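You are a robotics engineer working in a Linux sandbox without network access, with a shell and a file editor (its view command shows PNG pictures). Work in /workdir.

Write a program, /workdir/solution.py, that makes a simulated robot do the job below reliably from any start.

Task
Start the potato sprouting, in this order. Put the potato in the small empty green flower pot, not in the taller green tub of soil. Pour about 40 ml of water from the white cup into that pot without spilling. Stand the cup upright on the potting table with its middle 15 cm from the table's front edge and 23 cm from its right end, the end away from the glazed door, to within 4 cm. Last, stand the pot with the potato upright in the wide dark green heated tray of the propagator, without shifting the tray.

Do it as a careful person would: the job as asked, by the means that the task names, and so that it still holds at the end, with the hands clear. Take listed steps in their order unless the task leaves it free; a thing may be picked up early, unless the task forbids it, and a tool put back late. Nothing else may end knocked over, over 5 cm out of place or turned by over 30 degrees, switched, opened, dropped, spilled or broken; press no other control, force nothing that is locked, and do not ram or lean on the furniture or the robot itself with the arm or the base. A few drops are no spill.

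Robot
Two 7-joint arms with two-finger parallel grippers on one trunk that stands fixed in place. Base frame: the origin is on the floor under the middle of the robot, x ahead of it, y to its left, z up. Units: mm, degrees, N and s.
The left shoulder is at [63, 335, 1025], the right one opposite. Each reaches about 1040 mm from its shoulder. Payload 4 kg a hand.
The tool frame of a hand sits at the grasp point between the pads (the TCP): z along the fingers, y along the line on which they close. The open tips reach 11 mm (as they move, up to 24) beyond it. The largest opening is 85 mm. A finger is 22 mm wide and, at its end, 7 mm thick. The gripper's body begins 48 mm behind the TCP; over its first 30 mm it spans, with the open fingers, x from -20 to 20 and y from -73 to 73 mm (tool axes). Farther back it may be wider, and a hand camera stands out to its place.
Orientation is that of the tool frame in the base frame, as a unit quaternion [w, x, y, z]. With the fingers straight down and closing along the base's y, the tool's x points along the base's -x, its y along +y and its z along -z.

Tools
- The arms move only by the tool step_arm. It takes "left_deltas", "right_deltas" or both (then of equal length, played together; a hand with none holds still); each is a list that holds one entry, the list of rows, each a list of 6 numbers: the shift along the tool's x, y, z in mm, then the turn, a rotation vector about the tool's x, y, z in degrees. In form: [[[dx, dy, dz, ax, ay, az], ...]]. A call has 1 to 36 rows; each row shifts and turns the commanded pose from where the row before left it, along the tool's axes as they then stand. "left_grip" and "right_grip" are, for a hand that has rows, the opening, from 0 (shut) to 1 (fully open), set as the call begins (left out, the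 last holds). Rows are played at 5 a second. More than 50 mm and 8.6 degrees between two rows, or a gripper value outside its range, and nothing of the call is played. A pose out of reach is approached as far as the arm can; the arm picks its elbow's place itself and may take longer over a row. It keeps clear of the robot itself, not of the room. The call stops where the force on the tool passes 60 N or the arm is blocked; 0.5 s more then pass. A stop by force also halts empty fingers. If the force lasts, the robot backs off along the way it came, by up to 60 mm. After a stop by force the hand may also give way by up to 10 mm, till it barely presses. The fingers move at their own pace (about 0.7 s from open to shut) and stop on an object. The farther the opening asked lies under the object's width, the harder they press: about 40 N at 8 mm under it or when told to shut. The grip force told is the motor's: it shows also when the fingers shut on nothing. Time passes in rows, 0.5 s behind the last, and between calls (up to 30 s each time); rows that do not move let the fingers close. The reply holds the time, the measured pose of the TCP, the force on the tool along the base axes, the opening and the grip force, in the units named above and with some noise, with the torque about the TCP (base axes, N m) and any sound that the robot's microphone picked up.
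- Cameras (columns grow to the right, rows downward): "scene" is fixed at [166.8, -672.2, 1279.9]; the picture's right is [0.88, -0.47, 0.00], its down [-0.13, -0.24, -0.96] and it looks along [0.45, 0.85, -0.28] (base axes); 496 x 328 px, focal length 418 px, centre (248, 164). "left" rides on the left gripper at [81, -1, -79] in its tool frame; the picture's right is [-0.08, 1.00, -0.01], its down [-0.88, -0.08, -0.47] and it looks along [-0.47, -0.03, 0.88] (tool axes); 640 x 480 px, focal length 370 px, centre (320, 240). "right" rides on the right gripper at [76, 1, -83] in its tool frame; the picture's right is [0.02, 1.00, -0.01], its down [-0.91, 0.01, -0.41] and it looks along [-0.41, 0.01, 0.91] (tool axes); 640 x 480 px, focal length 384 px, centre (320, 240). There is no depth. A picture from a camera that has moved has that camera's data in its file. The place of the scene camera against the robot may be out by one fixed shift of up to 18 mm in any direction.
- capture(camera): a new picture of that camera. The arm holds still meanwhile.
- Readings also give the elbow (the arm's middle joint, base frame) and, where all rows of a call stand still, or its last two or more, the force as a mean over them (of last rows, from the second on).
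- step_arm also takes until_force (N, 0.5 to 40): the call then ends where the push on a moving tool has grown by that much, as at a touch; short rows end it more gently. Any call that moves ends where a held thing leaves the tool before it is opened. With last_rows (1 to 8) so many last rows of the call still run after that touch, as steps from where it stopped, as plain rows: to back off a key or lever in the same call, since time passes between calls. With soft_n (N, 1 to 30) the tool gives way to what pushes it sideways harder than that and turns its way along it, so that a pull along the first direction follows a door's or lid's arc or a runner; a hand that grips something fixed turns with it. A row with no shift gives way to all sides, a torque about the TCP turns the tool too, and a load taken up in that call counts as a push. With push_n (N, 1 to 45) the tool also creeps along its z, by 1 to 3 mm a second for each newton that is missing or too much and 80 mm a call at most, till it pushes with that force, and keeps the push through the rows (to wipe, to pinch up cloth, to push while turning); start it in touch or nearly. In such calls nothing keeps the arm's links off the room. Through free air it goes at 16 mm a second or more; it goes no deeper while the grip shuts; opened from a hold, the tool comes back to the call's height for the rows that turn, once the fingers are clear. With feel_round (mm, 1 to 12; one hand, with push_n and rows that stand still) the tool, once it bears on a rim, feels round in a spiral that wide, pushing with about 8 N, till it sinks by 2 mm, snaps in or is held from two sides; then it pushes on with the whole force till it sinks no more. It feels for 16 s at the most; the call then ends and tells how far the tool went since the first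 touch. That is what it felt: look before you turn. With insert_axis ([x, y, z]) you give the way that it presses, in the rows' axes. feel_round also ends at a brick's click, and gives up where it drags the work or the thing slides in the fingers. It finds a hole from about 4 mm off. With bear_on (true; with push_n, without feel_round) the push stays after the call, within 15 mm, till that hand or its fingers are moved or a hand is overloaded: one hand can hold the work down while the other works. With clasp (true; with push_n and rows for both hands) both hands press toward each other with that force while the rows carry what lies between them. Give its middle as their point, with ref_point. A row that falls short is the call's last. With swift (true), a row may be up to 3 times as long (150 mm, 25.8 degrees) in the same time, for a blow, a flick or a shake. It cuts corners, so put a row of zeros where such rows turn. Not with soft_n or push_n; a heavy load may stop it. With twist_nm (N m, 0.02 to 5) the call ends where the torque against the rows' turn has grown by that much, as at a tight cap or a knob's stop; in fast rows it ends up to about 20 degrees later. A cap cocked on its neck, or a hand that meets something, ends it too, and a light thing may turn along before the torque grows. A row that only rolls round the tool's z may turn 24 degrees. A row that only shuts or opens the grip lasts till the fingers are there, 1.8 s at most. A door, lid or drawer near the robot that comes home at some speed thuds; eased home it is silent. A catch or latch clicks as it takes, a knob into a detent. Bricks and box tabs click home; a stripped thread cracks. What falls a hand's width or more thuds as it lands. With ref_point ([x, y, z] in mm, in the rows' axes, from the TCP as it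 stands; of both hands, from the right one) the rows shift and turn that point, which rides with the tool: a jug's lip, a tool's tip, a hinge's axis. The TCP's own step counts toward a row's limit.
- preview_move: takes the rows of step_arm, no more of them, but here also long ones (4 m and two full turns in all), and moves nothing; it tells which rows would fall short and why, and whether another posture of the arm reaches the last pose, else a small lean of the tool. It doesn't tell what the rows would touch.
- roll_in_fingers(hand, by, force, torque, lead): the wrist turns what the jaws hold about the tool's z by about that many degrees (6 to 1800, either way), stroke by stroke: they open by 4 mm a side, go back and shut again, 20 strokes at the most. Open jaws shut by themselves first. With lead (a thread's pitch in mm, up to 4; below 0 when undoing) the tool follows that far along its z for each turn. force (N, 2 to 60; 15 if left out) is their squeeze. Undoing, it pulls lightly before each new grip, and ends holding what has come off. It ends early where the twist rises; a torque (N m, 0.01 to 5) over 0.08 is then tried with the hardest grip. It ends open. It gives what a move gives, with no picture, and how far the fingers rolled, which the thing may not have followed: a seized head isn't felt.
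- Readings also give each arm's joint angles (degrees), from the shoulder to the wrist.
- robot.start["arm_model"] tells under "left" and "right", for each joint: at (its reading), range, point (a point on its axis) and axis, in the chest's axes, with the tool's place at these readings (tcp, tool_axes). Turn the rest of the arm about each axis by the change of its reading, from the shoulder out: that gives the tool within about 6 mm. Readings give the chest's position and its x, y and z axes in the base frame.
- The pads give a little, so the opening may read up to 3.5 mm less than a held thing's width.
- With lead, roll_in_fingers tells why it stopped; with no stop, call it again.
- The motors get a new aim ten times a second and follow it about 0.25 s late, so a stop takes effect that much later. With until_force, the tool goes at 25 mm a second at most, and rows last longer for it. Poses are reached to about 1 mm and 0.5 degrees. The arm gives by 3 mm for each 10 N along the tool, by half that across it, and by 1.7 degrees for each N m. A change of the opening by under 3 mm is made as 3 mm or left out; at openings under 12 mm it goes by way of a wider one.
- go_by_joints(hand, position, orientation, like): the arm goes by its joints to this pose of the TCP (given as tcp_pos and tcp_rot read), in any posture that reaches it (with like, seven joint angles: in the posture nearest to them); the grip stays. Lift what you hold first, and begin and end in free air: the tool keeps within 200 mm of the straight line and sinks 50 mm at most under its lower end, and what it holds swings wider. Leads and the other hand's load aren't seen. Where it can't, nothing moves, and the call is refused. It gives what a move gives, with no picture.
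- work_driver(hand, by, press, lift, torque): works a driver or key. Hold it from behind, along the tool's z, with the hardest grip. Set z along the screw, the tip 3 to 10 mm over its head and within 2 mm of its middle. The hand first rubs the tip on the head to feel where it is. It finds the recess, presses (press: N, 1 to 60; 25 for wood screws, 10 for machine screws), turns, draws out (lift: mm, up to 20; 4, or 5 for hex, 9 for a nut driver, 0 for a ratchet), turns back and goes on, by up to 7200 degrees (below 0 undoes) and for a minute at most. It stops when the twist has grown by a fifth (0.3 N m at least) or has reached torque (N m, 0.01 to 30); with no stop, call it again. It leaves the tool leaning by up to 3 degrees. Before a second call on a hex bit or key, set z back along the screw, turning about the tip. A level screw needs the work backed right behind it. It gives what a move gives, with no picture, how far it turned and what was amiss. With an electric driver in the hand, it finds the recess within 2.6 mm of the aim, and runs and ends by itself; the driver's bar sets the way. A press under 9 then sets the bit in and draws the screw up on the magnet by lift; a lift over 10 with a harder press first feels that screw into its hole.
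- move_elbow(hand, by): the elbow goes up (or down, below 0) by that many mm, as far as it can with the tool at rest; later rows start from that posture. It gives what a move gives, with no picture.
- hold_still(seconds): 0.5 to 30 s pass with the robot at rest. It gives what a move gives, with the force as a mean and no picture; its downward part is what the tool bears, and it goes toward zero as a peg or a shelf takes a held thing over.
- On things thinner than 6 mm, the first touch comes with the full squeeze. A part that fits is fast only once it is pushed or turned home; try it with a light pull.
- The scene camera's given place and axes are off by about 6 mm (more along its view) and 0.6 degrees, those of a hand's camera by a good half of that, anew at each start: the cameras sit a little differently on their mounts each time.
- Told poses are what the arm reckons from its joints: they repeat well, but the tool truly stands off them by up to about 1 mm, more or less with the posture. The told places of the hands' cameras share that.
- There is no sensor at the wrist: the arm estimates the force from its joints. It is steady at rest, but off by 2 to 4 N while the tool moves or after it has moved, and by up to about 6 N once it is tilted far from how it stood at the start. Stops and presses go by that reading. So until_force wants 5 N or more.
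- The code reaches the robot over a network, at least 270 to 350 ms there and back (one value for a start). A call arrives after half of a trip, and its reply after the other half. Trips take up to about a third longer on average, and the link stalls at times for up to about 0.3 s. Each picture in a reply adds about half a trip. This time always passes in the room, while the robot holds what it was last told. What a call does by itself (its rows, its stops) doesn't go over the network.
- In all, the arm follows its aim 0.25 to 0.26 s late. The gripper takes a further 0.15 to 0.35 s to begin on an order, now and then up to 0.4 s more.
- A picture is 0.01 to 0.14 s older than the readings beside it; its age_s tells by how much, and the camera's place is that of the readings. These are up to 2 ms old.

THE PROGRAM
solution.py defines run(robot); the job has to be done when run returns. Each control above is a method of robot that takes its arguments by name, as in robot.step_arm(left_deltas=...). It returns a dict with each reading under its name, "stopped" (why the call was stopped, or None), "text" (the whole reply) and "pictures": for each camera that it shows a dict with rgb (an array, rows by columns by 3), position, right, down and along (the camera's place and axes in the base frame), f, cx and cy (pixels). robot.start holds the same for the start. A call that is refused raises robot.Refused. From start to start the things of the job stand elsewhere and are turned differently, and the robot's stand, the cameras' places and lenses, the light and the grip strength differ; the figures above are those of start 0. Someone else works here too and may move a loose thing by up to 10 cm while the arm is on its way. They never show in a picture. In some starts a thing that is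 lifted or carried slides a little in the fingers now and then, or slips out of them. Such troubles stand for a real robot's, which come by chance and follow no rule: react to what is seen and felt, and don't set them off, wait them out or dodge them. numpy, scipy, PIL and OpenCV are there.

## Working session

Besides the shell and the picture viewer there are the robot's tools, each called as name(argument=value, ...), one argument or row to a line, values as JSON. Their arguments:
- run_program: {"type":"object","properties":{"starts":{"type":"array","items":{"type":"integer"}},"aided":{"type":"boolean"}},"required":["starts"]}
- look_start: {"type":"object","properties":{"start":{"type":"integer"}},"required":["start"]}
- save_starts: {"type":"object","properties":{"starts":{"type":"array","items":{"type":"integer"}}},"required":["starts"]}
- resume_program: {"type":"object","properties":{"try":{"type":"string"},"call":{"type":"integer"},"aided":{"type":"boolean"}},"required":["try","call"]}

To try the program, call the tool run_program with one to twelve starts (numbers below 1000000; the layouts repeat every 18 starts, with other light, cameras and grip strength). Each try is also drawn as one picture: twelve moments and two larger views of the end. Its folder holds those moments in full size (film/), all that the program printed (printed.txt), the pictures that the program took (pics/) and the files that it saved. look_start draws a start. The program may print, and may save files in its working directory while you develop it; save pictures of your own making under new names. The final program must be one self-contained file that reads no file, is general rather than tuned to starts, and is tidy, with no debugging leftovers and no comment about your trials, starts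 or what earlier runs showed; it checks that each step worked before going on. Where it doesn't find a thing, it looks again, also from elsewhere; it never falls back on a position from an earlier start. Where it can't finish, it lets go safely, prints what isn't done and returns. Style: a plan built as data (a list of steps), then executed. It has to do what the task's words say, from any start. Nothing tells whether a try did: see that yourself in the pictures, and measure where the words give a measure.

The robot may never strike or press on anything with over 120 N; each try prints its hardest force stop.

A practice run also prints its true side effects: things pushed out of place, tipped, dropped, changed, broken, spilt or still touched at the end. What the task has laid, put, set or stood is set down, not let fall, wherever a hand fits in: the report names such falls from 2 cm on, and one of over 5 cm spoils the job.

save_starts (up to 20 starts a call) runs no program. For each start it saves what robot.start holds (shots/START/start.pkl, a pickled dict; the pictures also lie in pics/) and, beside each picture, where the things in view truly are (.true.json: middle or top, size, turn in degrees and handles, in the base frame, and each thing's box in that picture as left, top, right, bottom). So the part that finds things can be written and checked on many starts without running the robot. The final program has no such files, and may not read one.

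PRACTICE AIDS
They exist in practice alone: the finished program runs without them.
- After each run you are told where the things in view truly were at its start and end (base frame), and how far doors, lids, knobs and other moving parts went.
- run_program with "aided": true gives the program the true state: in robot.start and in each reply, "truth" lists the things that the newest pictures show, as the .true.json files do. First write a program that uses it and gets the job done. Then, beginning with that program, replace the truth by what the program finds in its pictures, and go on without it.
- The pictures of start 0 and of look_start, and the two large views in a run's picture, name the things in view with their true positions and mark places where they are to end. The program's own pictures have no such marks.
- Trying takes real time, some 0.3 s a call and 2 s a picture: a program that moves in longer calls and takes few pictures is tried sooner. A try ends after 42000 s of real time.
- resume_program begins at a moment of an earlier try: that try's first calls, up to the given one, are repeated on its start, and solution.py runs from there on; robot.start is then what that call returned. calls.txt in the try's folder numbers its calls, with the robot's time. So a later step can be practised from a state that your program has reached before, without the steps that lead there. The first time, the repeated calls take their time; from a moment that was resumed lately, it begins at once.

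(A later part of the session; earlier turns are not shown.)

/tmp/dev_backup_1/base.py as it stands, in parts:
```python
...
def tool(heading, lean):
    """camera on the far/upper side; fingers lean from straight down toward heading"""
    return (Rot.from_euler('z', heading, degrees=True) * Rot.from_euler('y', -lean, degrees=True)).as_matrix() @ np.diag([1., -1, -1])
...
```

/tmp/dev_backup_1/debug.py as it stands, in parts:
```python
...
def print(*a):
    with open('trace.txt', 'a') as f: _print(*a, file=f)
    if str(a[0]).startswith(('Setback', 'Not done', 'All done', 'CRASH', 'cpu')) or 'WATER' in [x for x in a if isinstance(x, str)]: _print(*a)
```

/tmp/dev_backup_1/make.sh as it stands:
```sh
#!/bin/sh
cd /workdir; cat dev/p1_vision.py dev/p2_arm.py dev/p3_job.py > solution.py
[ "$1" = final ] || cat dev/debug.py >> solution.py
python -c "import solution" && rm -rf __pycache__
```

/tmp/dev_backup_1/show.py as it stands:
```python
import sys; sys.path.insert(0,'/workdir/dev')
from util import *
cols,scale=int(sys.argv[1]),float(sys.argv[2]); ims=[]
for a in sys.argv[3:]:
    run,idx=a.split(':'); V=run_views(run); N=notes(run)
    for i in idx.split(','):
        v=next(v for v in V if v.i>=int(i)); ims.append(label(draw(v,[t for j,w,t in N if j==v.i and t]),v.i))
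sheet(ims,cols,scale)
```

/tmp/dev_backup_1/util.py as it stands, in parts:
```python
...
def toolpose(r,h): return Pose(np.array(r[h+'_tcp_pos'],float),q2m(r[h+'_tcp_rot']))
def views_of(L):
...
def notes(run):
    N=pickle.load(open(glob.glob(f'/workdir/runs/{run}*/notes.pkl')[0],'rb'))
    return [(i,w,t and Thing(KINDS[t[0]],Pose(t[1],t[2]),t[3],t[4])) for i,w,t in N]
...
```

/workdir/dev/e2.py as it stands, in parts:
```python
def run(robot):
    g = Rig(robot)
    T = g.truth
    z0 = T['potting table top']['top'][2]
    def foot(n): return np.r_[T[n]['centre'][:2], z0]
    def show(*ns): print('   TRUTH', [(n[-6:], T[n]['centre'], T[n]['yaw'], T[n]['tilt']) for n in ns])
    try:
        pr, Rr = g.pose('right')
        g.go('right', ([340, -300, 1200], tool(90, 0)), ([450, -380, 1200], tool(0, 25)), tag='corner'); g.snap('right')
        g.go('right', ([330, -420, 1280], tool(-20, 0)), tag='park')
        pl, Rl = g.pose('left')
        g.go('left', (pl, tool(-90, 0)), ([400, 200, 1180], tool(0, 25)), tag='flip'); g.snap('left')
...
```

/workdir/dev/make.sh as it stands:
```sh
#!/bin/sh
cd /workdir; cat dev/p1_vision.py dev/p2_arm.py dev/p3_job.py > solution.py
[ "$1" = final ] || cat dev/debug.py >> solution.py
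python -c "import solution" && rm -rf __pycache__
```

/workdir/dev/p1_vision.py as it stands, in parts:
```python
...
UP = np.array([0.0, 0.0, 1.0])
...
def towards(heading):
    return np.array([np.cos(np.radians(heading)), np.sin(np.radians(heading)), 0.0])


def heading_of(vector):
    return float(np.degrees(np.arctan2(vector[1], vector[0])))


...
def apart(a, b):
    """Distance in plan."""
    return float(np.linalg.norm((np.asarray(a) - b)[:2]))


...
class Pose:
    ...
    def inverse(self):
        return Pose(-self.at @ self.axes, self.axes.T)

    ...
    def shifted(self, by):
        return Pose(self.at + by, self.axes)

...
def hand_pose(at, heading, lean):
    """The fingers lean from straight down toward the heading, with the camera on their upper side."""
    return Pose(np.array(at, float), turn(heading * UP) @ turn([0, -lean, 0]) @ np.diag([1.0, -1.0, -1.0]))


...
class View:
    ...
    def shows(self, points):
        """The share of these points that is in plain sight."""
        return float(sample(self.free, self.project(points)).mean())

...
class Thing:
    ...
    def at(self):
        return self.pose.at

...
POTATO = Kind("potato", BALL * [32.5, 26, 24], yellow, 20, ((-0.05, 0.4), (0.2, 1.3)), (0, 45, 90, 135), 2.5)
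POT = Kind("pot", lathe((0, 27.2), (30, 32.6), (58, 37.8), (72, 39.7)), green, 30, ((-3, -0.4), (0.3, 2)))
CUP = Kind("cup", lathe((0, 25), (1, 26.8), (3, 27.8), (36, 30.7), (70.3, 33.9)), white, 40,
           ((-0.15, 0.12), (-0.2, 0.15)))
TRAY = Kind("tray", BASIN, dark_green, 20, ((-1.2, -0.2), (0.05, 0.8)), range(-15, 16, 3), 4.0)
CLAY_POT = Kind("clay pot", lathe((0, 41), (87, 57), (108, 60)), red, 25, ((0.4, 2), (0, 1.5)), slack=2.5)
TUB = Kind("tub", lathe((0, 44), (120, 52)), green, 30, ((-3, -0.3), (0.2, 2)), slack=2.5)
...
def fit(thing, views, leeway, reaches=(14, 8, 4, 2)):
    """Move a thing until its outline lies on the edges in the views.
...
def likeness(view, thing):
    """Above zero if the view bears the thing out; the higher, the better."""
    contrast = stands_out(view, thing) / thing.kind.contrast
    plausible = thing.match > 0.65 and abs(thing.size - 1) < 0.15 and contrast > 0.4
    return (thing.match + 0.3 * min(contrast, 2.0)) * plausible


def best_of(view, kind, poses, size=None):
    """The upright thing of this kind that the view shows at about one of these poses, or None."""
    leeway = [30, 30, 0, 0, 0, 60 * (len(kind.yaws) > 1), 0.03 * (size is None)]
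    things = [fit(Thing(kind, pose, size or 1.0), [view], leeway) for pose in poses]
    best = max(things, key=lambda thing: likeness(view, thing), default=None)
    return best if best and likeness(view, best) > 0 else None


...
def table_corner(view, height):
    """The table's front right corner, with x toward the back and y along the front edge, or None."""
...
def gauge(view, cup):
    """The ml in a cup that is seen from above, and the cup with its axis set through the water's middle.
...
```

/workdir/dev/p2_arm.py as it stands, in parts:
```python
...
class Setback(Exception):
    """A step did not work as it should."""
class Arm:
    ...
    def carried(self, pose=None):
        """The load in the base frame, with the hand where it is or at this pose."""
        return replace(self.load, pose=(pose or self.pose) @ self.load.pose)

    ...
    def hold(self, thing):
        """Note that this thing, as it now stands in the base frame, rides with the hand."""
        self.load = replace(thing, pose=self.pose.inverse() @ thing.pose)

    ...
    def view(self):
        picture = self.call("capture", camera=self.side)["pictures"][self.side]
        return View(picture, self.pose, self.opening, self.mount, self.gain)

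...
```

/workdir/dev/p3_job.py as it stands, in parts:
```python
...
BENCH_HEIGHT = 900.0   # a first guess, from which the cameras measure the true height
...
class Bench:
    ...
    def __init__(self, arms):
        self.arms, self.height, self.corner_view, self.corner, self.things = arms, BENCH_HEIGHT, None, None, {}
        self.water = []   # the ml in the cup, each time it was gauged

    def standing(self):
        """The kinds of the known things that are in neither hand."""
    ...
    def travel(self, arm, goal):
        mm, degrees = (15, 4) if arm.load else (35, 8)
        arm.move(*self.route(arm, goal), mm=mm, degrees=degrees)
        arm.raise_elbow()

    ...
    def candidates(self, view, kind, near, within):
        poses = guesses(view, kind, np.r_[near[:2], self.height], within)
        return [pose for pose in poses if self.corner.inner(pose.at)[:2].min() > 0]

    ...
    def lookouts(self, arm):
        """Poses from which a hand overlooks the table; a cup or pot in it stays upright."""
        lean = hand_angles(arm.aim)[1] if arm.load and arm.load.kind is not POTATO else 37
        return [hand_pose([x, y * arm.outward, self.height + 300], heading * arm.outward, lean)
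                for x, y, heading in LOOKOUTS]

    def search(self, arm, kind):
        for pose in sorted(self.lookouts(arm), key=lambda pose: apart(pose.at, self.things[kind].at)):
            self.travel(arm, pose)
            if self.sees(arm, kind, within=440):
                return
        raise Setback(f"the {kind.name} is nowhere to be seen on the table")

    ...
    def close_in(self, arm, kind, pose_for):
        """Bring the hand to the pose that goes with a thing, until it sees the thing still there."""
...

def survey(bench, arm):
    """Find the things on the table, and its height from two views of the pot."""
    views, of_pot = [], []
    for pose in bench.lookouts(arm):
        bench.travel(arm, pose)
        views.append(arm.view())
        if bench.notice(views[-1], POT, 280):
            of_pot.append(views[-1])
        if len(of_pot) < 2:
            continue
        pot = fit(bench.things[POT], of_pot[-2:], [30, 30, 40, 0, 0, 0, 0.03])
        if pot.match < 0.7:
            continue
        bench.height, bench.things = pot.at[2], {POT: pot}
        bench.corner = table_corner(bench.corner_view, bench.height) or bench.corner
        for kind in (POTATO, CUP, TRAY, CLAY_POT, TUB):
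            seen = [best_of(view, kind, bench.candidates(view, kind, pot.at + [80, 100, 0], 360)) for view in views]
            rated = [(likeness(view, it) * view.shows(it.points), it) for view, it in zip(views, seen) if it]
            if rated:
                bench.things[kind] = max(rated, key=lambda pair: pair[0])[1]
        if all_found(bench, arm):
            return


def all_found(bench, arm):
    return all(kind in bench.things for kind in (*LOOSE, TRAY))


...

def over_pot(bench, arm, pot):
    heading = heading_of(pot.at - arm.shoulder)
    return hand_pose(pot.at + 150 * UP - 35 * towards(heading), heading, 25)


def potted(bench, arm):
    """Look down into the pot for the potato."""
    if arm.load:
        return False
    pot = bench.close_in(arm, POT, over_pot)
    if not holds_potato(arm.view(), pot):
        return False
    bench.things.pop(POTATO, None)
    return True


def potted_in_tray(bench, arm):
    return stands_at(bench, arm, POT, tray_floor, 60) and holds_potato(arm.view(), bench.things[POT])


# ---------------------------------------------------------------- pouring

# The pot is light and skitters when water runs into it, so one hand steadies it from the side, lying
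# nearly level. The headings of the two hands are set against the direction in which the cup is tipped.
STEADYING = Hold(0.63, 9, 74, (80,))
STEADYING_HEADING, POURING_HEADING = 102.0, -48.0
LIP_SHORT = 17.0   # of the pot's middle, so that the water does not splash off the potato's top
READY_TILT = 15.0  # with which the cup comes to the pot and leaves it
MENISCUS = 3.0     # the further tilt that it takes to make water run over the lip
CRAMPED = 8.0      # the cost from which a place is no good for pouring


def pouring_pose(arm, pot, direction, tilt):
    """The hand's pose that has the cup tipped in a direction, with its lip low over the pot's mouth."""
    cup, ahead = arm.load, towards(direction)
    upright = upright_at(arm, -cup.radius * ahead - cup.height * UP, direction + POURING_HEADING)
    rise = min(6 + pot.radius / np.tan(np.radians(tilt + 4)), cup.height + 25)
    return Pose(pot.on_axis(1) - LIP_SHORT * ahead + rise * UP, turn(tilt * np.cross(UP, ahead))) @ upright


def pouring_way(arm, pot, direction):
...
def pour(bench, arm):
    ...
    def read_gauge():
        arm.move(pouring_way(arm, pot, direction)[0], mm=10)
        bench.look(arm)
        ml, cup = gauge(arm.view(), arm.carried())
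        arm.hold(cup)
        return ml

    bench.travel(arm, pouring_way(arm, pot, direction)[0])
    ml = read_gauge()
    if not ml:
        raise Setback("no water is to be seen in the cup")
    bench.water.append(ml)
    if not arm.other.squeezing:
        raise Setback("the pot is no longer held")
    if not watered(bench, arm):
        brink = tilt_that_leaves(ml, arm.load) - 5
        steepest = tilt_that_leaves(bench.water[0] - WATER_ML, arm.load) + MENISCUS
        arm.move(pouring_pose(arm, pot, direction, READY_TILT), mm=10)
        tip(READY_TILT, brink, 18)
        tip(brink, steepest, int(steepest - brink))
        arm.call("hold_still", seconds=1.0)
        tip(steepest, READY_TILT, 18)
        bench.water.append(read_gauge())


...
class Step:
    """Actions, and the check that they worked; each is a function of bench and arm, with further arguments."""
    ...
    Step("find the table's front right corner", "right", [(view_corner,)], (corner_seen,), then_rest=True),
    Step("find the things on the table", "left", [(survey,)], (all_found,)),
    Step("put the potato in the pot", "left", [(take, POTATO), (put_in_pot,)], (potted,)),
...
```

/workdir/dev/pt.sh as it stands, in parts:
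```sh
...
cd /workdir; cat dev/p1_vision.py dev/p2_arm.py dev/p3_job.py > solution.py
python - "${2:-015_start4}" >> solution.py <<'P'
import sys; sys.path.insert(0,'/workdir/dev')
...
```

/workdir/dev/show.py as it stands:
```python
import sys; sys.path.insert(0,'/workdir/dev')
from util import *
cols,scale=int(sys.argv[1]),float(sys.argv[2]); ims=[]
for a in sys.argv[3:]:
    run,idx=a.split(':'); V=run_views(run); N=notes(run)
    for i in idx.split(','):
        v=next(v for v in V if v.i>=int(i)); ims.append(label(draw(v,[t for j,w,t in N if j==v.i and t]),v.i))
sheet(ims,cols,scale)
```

View /workdir/runs/034_start8/film.png

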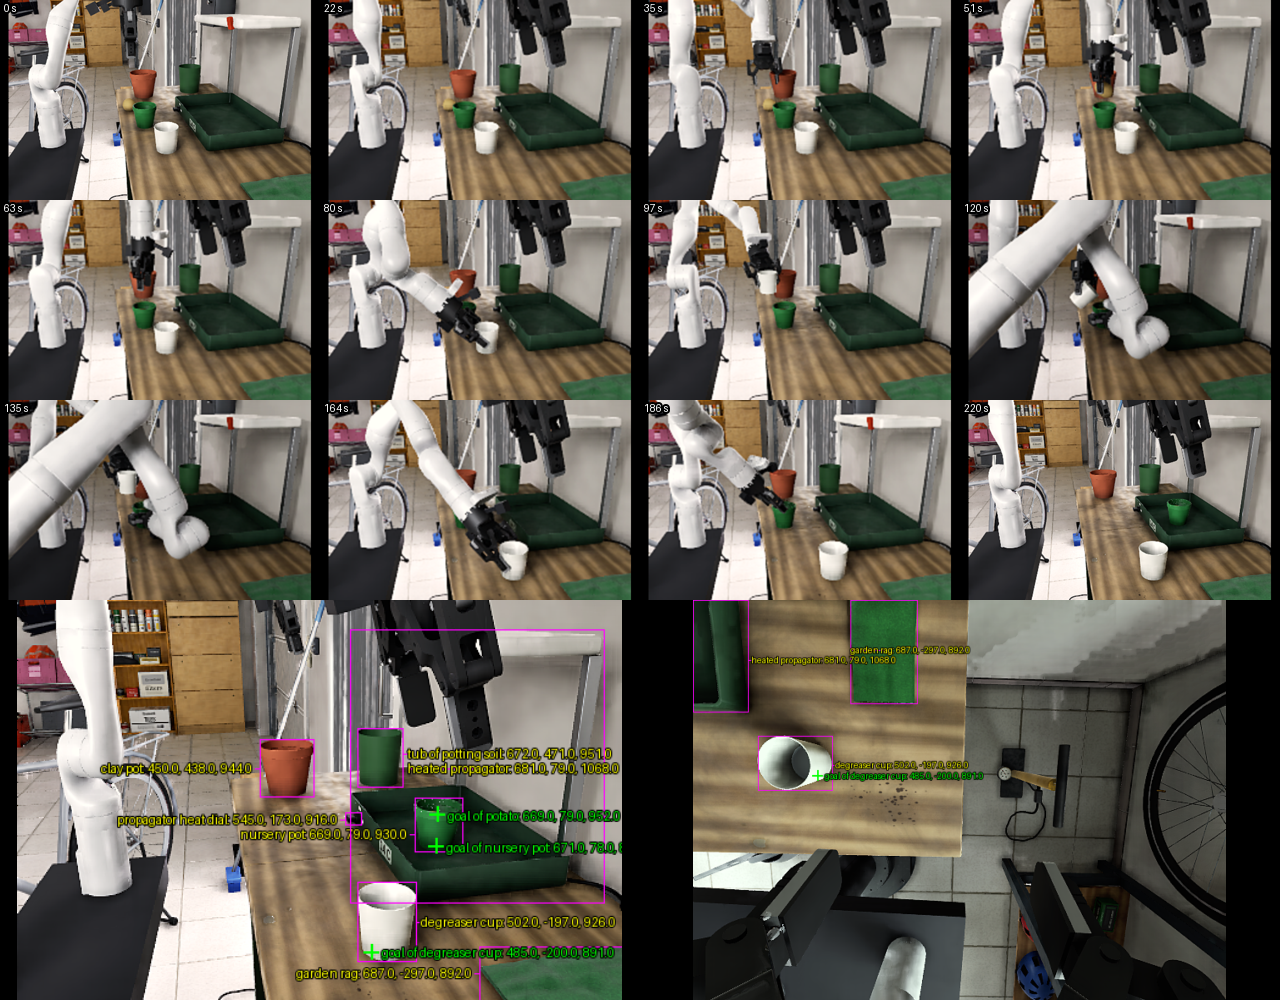

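```bash
cd /workdir; cat > dev/pourinfo.py <<'E'
import sys; sys.path.insert(0,'/workdir/dev')
from util import *
for run in sys.argv[1:]:
    L=pickle.load(open(glob.glob(f'/workdir/runs/{run}*/log.pkl')[0],'rb')); N=notes(run); R={}
    W=[(i,t) for i,w,t in N if w=='water']
    print(run,'size',round(W[0][1].size,3))
    for i,(t,r) in enumerate(L):
        R.update(r)
        if i==W[0][0]: p0=toolpose(R,'left')
        if W[0][0]<=i<=W[-1][0]:
            T={o['name']:o for o in r.get('truth') or []}; c=T.get('degreaser cup'); p=T.get('nursery pot')
            print(' ',i,t[:4],R['clock'],'hand tilt',round((toolpose(R,'left')@p0.inverse()).tilt,1),c and (c['tilt'],c['size']),p and (p['centre'],p['tilt']),np.round(R['left_force']),np.round(R['right_force']),R['right_gripper_force'])
E
python dev/pourinfo.py 034_start8 034_start5 034_start9; python dev/show.py 3 0.66 034_start8:60 034_start5:72 034_start9:60 034_start8:68 034_start5:80 034_start9:68 034_start8:51,57,71
```

```text
034_start8 size 1.001
  60 capt 111.2 hand tilt 0.0 (0, [68.0, 66.0, 70.0]) ([418.0, 108.0, 927.0], 0) [ 0.  0. -4.] [2. 2. 1.] 20.0
  61 step 115.2 hand tilt 15.3 (15, [68.0, 66.0, 70.0]) ([418.0, 108.0, 927.0], 0) [ 0. -1. -2.] [1. 2. 2.] 20.1
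  62 step 119.8 hand tilt 50.2 (50, [68.0, 66.0, 70.0]) ([418.0, 108.0, 927.0], 0) [ 0.  1. -2.] [1. 2. 2.] 20.5
  63 step 125.7 hand tilt 74.5 (74, [68.0, 66.0, 70.0]) ([418.0, 108.0, 927.0], 0) [-2. -1. -2.] [1. 2. 2.] 19.8
  64 hold 127.5 hand tilt 74.5 (74, [68.0, 66.0, 70.0]) ([418.0, 108.0, 927.0], 0) [-2. -1. -2.] [1. 2. 2.] 20.4
  65 step 132.2 hand tilt 15.4 (15, [68.0, 66.0, 70.0]) ([418.0, 108.0, 927.0], 0) [-1. -0. -2.] [2. 2. 2.] 20.6
  66 step 134.9 hand tilt 1.2 (1, [68.0, 66.0, 70.0]) ([418.0, 108.0, 927.0], 0) [-1. -0. -3.] [2. 2. 1.] 20.8
  67 capt 134.9 hand tilt 1.2 (1, [68.0, 66.0, 70.0]) ([418.0, 108.0, 927.0], 0) [-1. -0. -3.] [2. 2. 1.] 20.8
  68 capt 134.9 hand tilt 1.2 (1, [68.0, 66.0, 70.0]) ([418.0, 108.0, 927.0], 0) [-1. -0. -3.] [2. 2. 1.] 20.8
034_start5 size 1.011
  72 capt 121.6 hand tilt 0.0 (0, [68.0, 66.0, 70.0]) ([500.0, 87.0, 939.0], 0) [-0. -2. -0.] [-2. -3.  3.] 23.6
  73 step 125.3 hand tilt 13.8 (14, [68.0, 66.0, 70.0]) ([500.0, 88.0, 939.0], 0) [ 2. -1. -1.] [-1. -2.  2.] 24.0
  74 step 129.9 hand tilt 46.3 (46, [68.0, 66.0, 70.0]) ([500.0, 88.0, 939.0], 0) [-0. -1.  0.] [-1. -3.  4.] 23.4
  75 step 135.4 hand tilt 68.7 (69, [68.0, 66.0, 70.0]) ([500.0, 88.0, 939.0], 0) [-1.  0.  0.] [-2. -3.  3.] 23.5
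  76 hold 137.2 hand tilt 68.7 (69, [68.0, 66.0, 70.0]) ([500.0, 88.0, 939.0], 0) [-1.  0.  0.] [-2. -3.  3.] 23.5
  77 step 141.8 hand tilt 13.9 (14, [68.0, 66.0, 70.0]) ([500.0, 88.0, 939.0], 0) [ 1. -3.  1.] [-2. -3.  3.] 24.7
  78 step 144.5 hand tilt 1.2 (1, [68.0, 66.0, 70.0]) ([500.0, 88.0, 939.0], 0) [ 1. -2. -0.] [-1. -2.  3.] 24.1
  79 capt 144.5 hand tilt 1.2 (1, [68.0, 66.0, 70.0]) ([500.0, 88.0, 939.0], 0) [ 1. -2. -0.] [-1. -2.  3.] 24.1
  80 capt 144.5 hand tilt 1.2 (1, [68.0, 66.0, 70.0]) ([500.0, 88.0, 939.0], 0) [ 1. -2. -0.] [-1. -2.  3.] 24.1
034_start9 size 0.959
  60 capt 111.8 hand tilt 0.0 (0, [68.0, 66.0, 70.0]) ([511.0, 36.0, 932.0], 0) [-1.  1. -1.] [0. 1. 2.] 24.9
  61 step 115.6 hand tilt 15.1 (15, [68.0, 66.0, 70.0]) ([511.0, 36.0, 932.0], 0) [ 0.  1. -0.] [-0.  2.  2.] 25.6
  62 step 120.3 hand tilt 49.6 (49, [68.0, 66.0, 70.0]) ([511.0, 36.0, 932.0], 0) [ 0. -2.  0.] [-0.  2.  2.] 25.2
  63 step 126.5 hand tilt 76.8 (77, [68.0, 66.0, 70.0]) ([511.0, 36.0, 932.0], 0) [ 0. -1.  0.] [0. 2. 2.] 24.6
  64 hold 128.4 hand tilt 76.8 (77, [68.0, 66.0, 70.0]) ([511.0, 36.0, 932.0], 0) [ 0. -1.  1.] [0. 2. 2.] 25.4
  65 step 133.2 hand tilt 15.6 (15, [68.0, 66.0, 70.0]) ([511.0, 36.0, 932.0], 0) [-1.  1.  1.] [-0.  2.  2.] 26.4
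  66 step 135.8 hand tilt 1.4 (1, [68.0, 66.0, 70.0]) ([511.0, 36.0, 932.0], 0) [-1. -2.  0.] [-0.  1.  2.] 26.2
  67 capt 135.8 hand tilt 1.4 (1, [68.0, 66.0, 70.0]) ([511.0, 36.0, 932.0], 0) [-1. -2.  0.] [-0.  1.  2.] 26.2
  68 capt 135.8 hand tilt 1.4 (1, [68.0, 66.0, 70.0]) ([511.0, 36.0, 932.0], 0) [-1. -2.  0.] [-0.  1.  2.] 26.2
```

View /tmp/m.png

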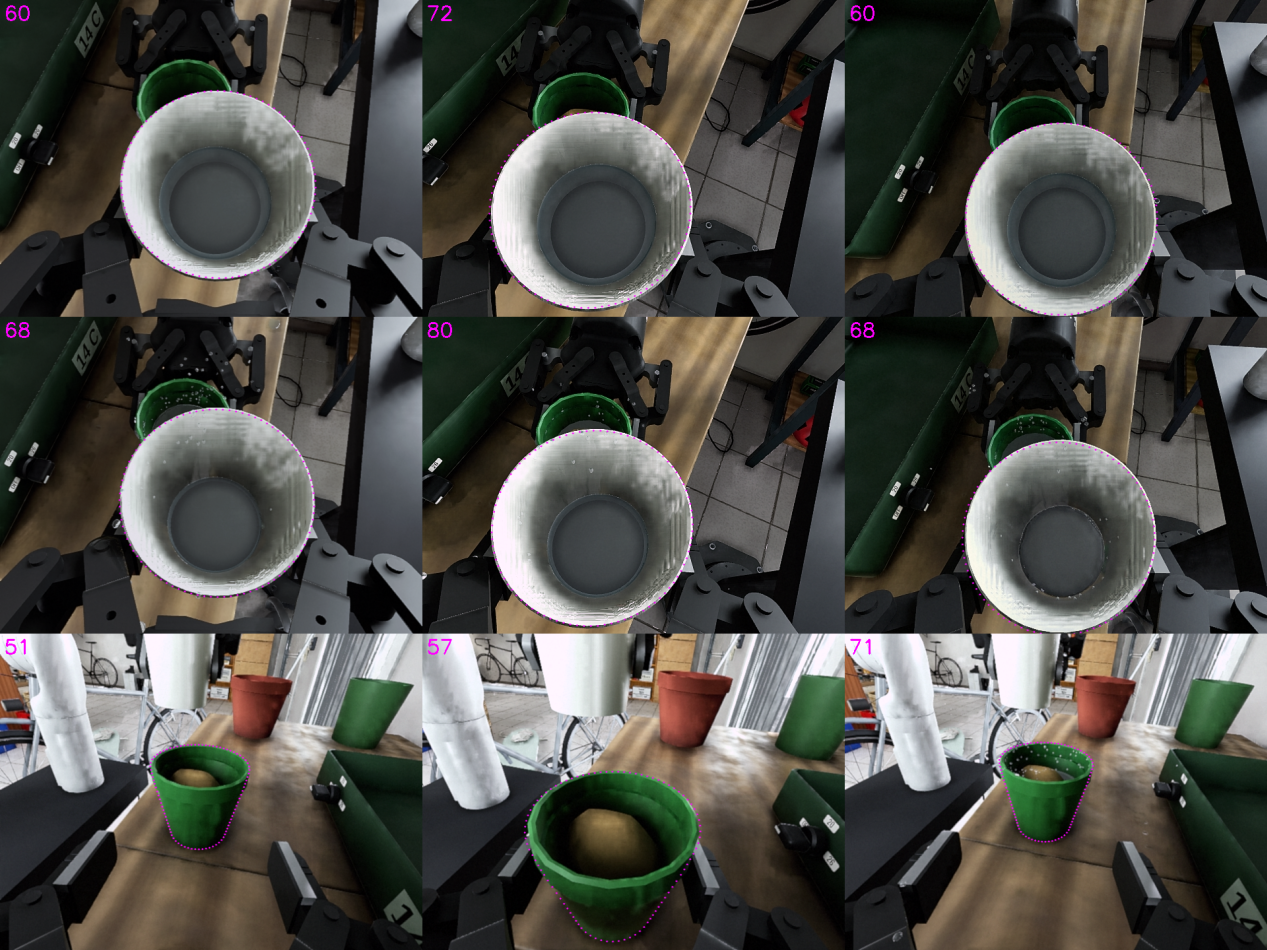

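```bash
cd /workdir; python - <<'E'
import json,glob,collections
S=collections.defaultdict(collections.Counter)
for s in range(36):
    T={}
    for f in glob.glob(f'/workdir/shots/{s}/pics/*.true.json'):
        for t in json.load(open(f))['things']: T[t['name']]=t
    for k in('nursery pot','degreaser cup','potato','propagator tray','clay pot'): S[k][str(T[k].get('size'))]+=1
for k in S: print(k,dict(S[k]))
E
head -22 runs/034_start9/trace.txt | tail -14 | cut -c1-120
cat > /tmp/h.py <<'E'
import sys; sys.path.insert(0,'/workdir/dev')
from util import *
from itertools import combinations
NAMES={'nursery pot':POT,'degreaser cup':CUP,'clay pot':CLAY_POT,'potato':POTATO}
for run in ('007_start0','010_start1','010_start2','010_start3','015_start4','015_start5','015_start6','015_start7','034_start8','034_start9'):
    L=pickle.load(open(glob.glob(f'/workdir/runs/{run}*/log.pkl')[0],'rb'))[:12]
    T={t['name']:t for t in L[0][1]['truth']}; z=T['potting table top']['top'][2]
    V=[v for v in views_of(L) if v.hand=='left' and v.tool.at[2]>1150]
    out=[]
    for n,k in NAMES.items():
        if k in (POTATO,): continue
        seen=[(v,best_of(v,k,[Pose(np.r_[T[n]['centre'][:2],z])])) for v in V]
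        seen=[(v,t) for v,t in seen if t]
        out.append(k.name+' '+' '.join('%d%d:%.1f(%.2f)'%(a.i,b.i,(f:=fit(t,[a,b],[30,30,40,0,0,0,.03])).at[2]-z,f.match) for (a,t),(b,u) in combinations(seen,2))+' solo '+' '.join('%.1f'%(fit(replace(t,size=1.),[v],[30,30,40,0,0,0,0]).at[2]-z) for v,t in seen))
    print(run[-6:],' | '.join(out))
E
python /tmp/h.py
```

```text
nursery pot {'[80.0, 80.0, 72.0]': 36}
degreaser cup {'[68.0, 66.0, 70.0]': 36}
potato {'[65.0, 53.0, 48.0]': 36}
propagator tray {'[330.0, 190.0]': 36}
clay pot {'[120.0, 120.0, 108.0]': 36}
#4 t13 see pot None
#5 t17 at left [480.0, -50.0, 1200.0] [18.0, 37.0] J [49, 28, -24, 54, 49, 95, -82] E 1396
#6 t17 see pot ([511.3, 34.6, 900.0], 0.999, 1.0, 65)
#7 t21 at left [440.0, -160.0, 1200.0] [-25.0, 37.0] J [42, 25, -36, 63, 43, 73, -52] E 1409
#8 t21 see pot ([513.0, 35.1, 900.0], 0.994, 1.0, 68)
#8 t21 corner ([359.8, -498.7, 901.4], -5.5)
    pot [511.6, 34.1, 901.4] 0 0.998 1.0
    potato [487.4, 251.4, 901.4] 71 1.039 0.99
    cup [495.4, -143.3, 901.4] 0 0.998 1.0
    tray [731.4, -32.5, 901.4] -6 0.984 0.94
    clay pot [571.3, 373.0, 901.4] 0 0.99 1.0
    tub [801.3, 330.0, 901.4] 0 0.992 1.0
Done: find the things on the table
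#8 t21 == take
start0 pot  solo  | cup  solo  | clay pot  solo 
start1 pot 04:-2.0(0.89) 06:-0.9(0.93) 46:-3.0(1.00) solo 3.9 -1.0 0.1 | cup 06:-2.2(0.98) solo 6.6 5.4 | clay pot 04:-0.3(0.94) solo 3.8 2.7
start2 pot 04:-7.2(0.65) 06:-7.9(0.97) 08:-5.5(0.86) 46:-5.2(0.72) 48:-2.3(0.64) 68:-1.9(0.83) solo 0.4 6.2 -0.4 -3.6 | cup 06:-9.6(0.93) 08:-8.4(0.99) 68:-6.1(1.00) solo 4.5 6.9 6.4 | clay pot 04:-9.5(0.67) solo -1.5 -0.5
start3 pot 04:10.2(0.56) 06:5.2(0.91) 46:-3.7(1.00) solo 3.2 0.9 4.0 | cup 06:5.8(0.41) solo 8.4 4.8 | clay pot 04:12.6(0.67) solo -0.8 0.8
start4 pot 04:3.8(0.33) 06:-2.5(0.18) 46:-1.9(0.89) solo 2.5 2.7 2.1 | cup 06:-3.9(0.24) solo 4.4 4.0 | clay pot 04:-8.6(0.51) solo 1.0 1.6
start5 pot 04:-1.2(0.78) 06:0.5(1.00) 46:-2.8(1.00) solo 1.8 2.0 2.1 | cup 04:-0.3(0.86) 06:-0.1(1.00) 46:-2.3(0.86) solo 5.4 10.7 2.4 | clay pot 04:0.3(1.00) solo -0.0 0.4
start6 pot 06:3.0(0.50) 08:2.8(0.75) 68:1.8(0.75) solo 2.5 3.8 8.3 | cup 06:2.0(0.30) 08:1.6(0.32) 68:-1.9(1.00) solo 7.4 5.4 6.4 | clay pot 04:1.4(0.68) solo -1.9 0.4
start7 pot 04:2.7(0.99) 06:1.3(0.72) 46:-1.7(0.97) solo 2.6 3.6 1.5 | cup 06:-0.6(0.56) solo 7.0 5.0 | clay pot 04:2.7(1.00) solo 1.0 -0.6
start8 pot 04:0.2(0.98) 06:-0.0(0.94) 46:-2.0(0.94) solo 1.4 1.8 -0.1 | cup 06:-1.4(0.94) solo 4.2 3.7 | clay pot 04:-0.3(1.00) solo 0.4 -0.0
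start9 pot 04:4.7(0.28) 06:3.4(1.00) 08:2.9(0.97) 46:-2.9(0.92) 48:-0.6(0.58) 68:5.3(1.00) solo 2.9 4.4 3.4 2.1 | cup 06:2.2(0.55) 08:2.0(0.54) 68:2.0(0.88) solo 6.1 3.5 4.4 | clay pot 04:7.5(0.78) 06:3.4(0.97) 46:1.6(1.00) solo -2.8 1.4 2.5
```

```bash
cd /workdir; python - <<'E'
s=open('dev/p3_job.py').read()
a=s.index('def survey(bench, arm):'); b=s.index('def all_found(bench, arm):')
s=s[:a]+'''def over_pot(bench, arm, pot):
    heading = heading_of(pot.at - arm.shoulder)
    return hand_pose(pot.at + 150 * UP - 35 * towards(heading), heading, 25)


def measure_height(bench, arm):
    """Find how high the table is from two close views of the pot, side by side."""
    bench.search(arm, POT)
    pot = bench.close_in(arm, POT, over_pot)
    middle, views = arm.aim, []
    for side in (-50, 50):
        bench.travel(arm, middle.shifted(side * middle.axes[:, 1]))
        views.append(arm.view())
    pot = fit(pot, views, [30, 30, 60, 0, 0, 0, 0.2])
    if pot.match < 0.7 or abs(pot.at[2] - BENCH_HEIGHT) > 30:
        raise Setback("the two views of the pot do not agree")
    bench.height, bench.things = pot.at[2], {POT: pot}
    bench.corner = table_corner(bench.corner_view, bench.height) or bench.corner


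def height_known(bench, arm):
    return bench.height != BENCH_HEIGHT and bench.corner.at[2] == bench.height


def survey(bench, arm):
    """Look over the table from one place after another, until all that the job needs is found."""
    views, middle = [], bench.things[POT].at + [80, 100, 0]
    for pose in bench.lookouts(arm):
        bench.travel(arm, pose)
        views.append(arm.view())
        if len(views) < 2:
            continue
        for kind in (POTATO, CUP, TRAY, CLAY_POT, TUB):
            seen = [best_of(view, kind, bench.candidates(view, kind, middle, 360)) for view in views]
            rated = [(likeness(view, it) * view.shows(it.points), it) for view, it in zip(views, seen) if it]
            if rated:
                bench.things[kind] = max(rated, key=lambda pair: pair[0])[1]
        if all_found(bench, arm):
            return


'''+s[b:]
old='''def over_pot(bench, arm, pot):
    heading = heading_of(pot.at - arm.shoulder)
    return hand_pose(pot.at + 150 * UP - 35 * towards(heading), heading, 25)


def potted('''
assert old in s; s=s.replace(old,'def potted(')
old='''        for pose in sorted(self.lookouts(arm), key=lambda pose: apart(pose.at, self.things[kind].at)):'''
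assert old in s; s=s.replace(old,'''        last = self.things.get(kind, arm.aim)
        for pose in sorted(self.lookouts(arm), key=lambda pose: apart(pose.at, last.at)):''')
s=s.replace('''    Step("find the things on the table",''','''    Step("measure the table's height", "left", [(measure_height,)], (height_known,)),
    Step("find the things on the table",''')
old='''        ml, cup = gauge(arm.view(), arm.carried())
        arm.hold(cup)
'''
assert old in s; s=s.replace(old,'''        ml, cup = gauge(arm.view(), arm.carried())
        if cup.pose.tilt > 2.5:
            arm.hold(cup)
''')
old='''arm.load) + MENISCUS
'''
assert old in s; s=s.replace(old,'''arm.load) + MENISCUS + 1.5 * bench.pours
        bench.pours += 1
''')
s=s.replace('''        self.water = []   # the ml in the cup, each time it was gauged
''','''        self.water = []   # the ml in the cup, each time it was gauged
        self.pours = 0
''')
open('dev/p3_job.py','w').write(s)
s=open('dev/p1_vision.py').read()
old='''def best_of(view, kind, poses, size=None):'''
s=s.replace(old,'def best_of(view, kind, poses):').replace('0.03 * (size is None)]','0.03]').replace('Thing(kind, pose, size or 1.0)','Thing(kind, pose)')
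open('dev/p1_vision.py','w').write(s)
E
sh dev/make.sh
```

```text
(no output)
```

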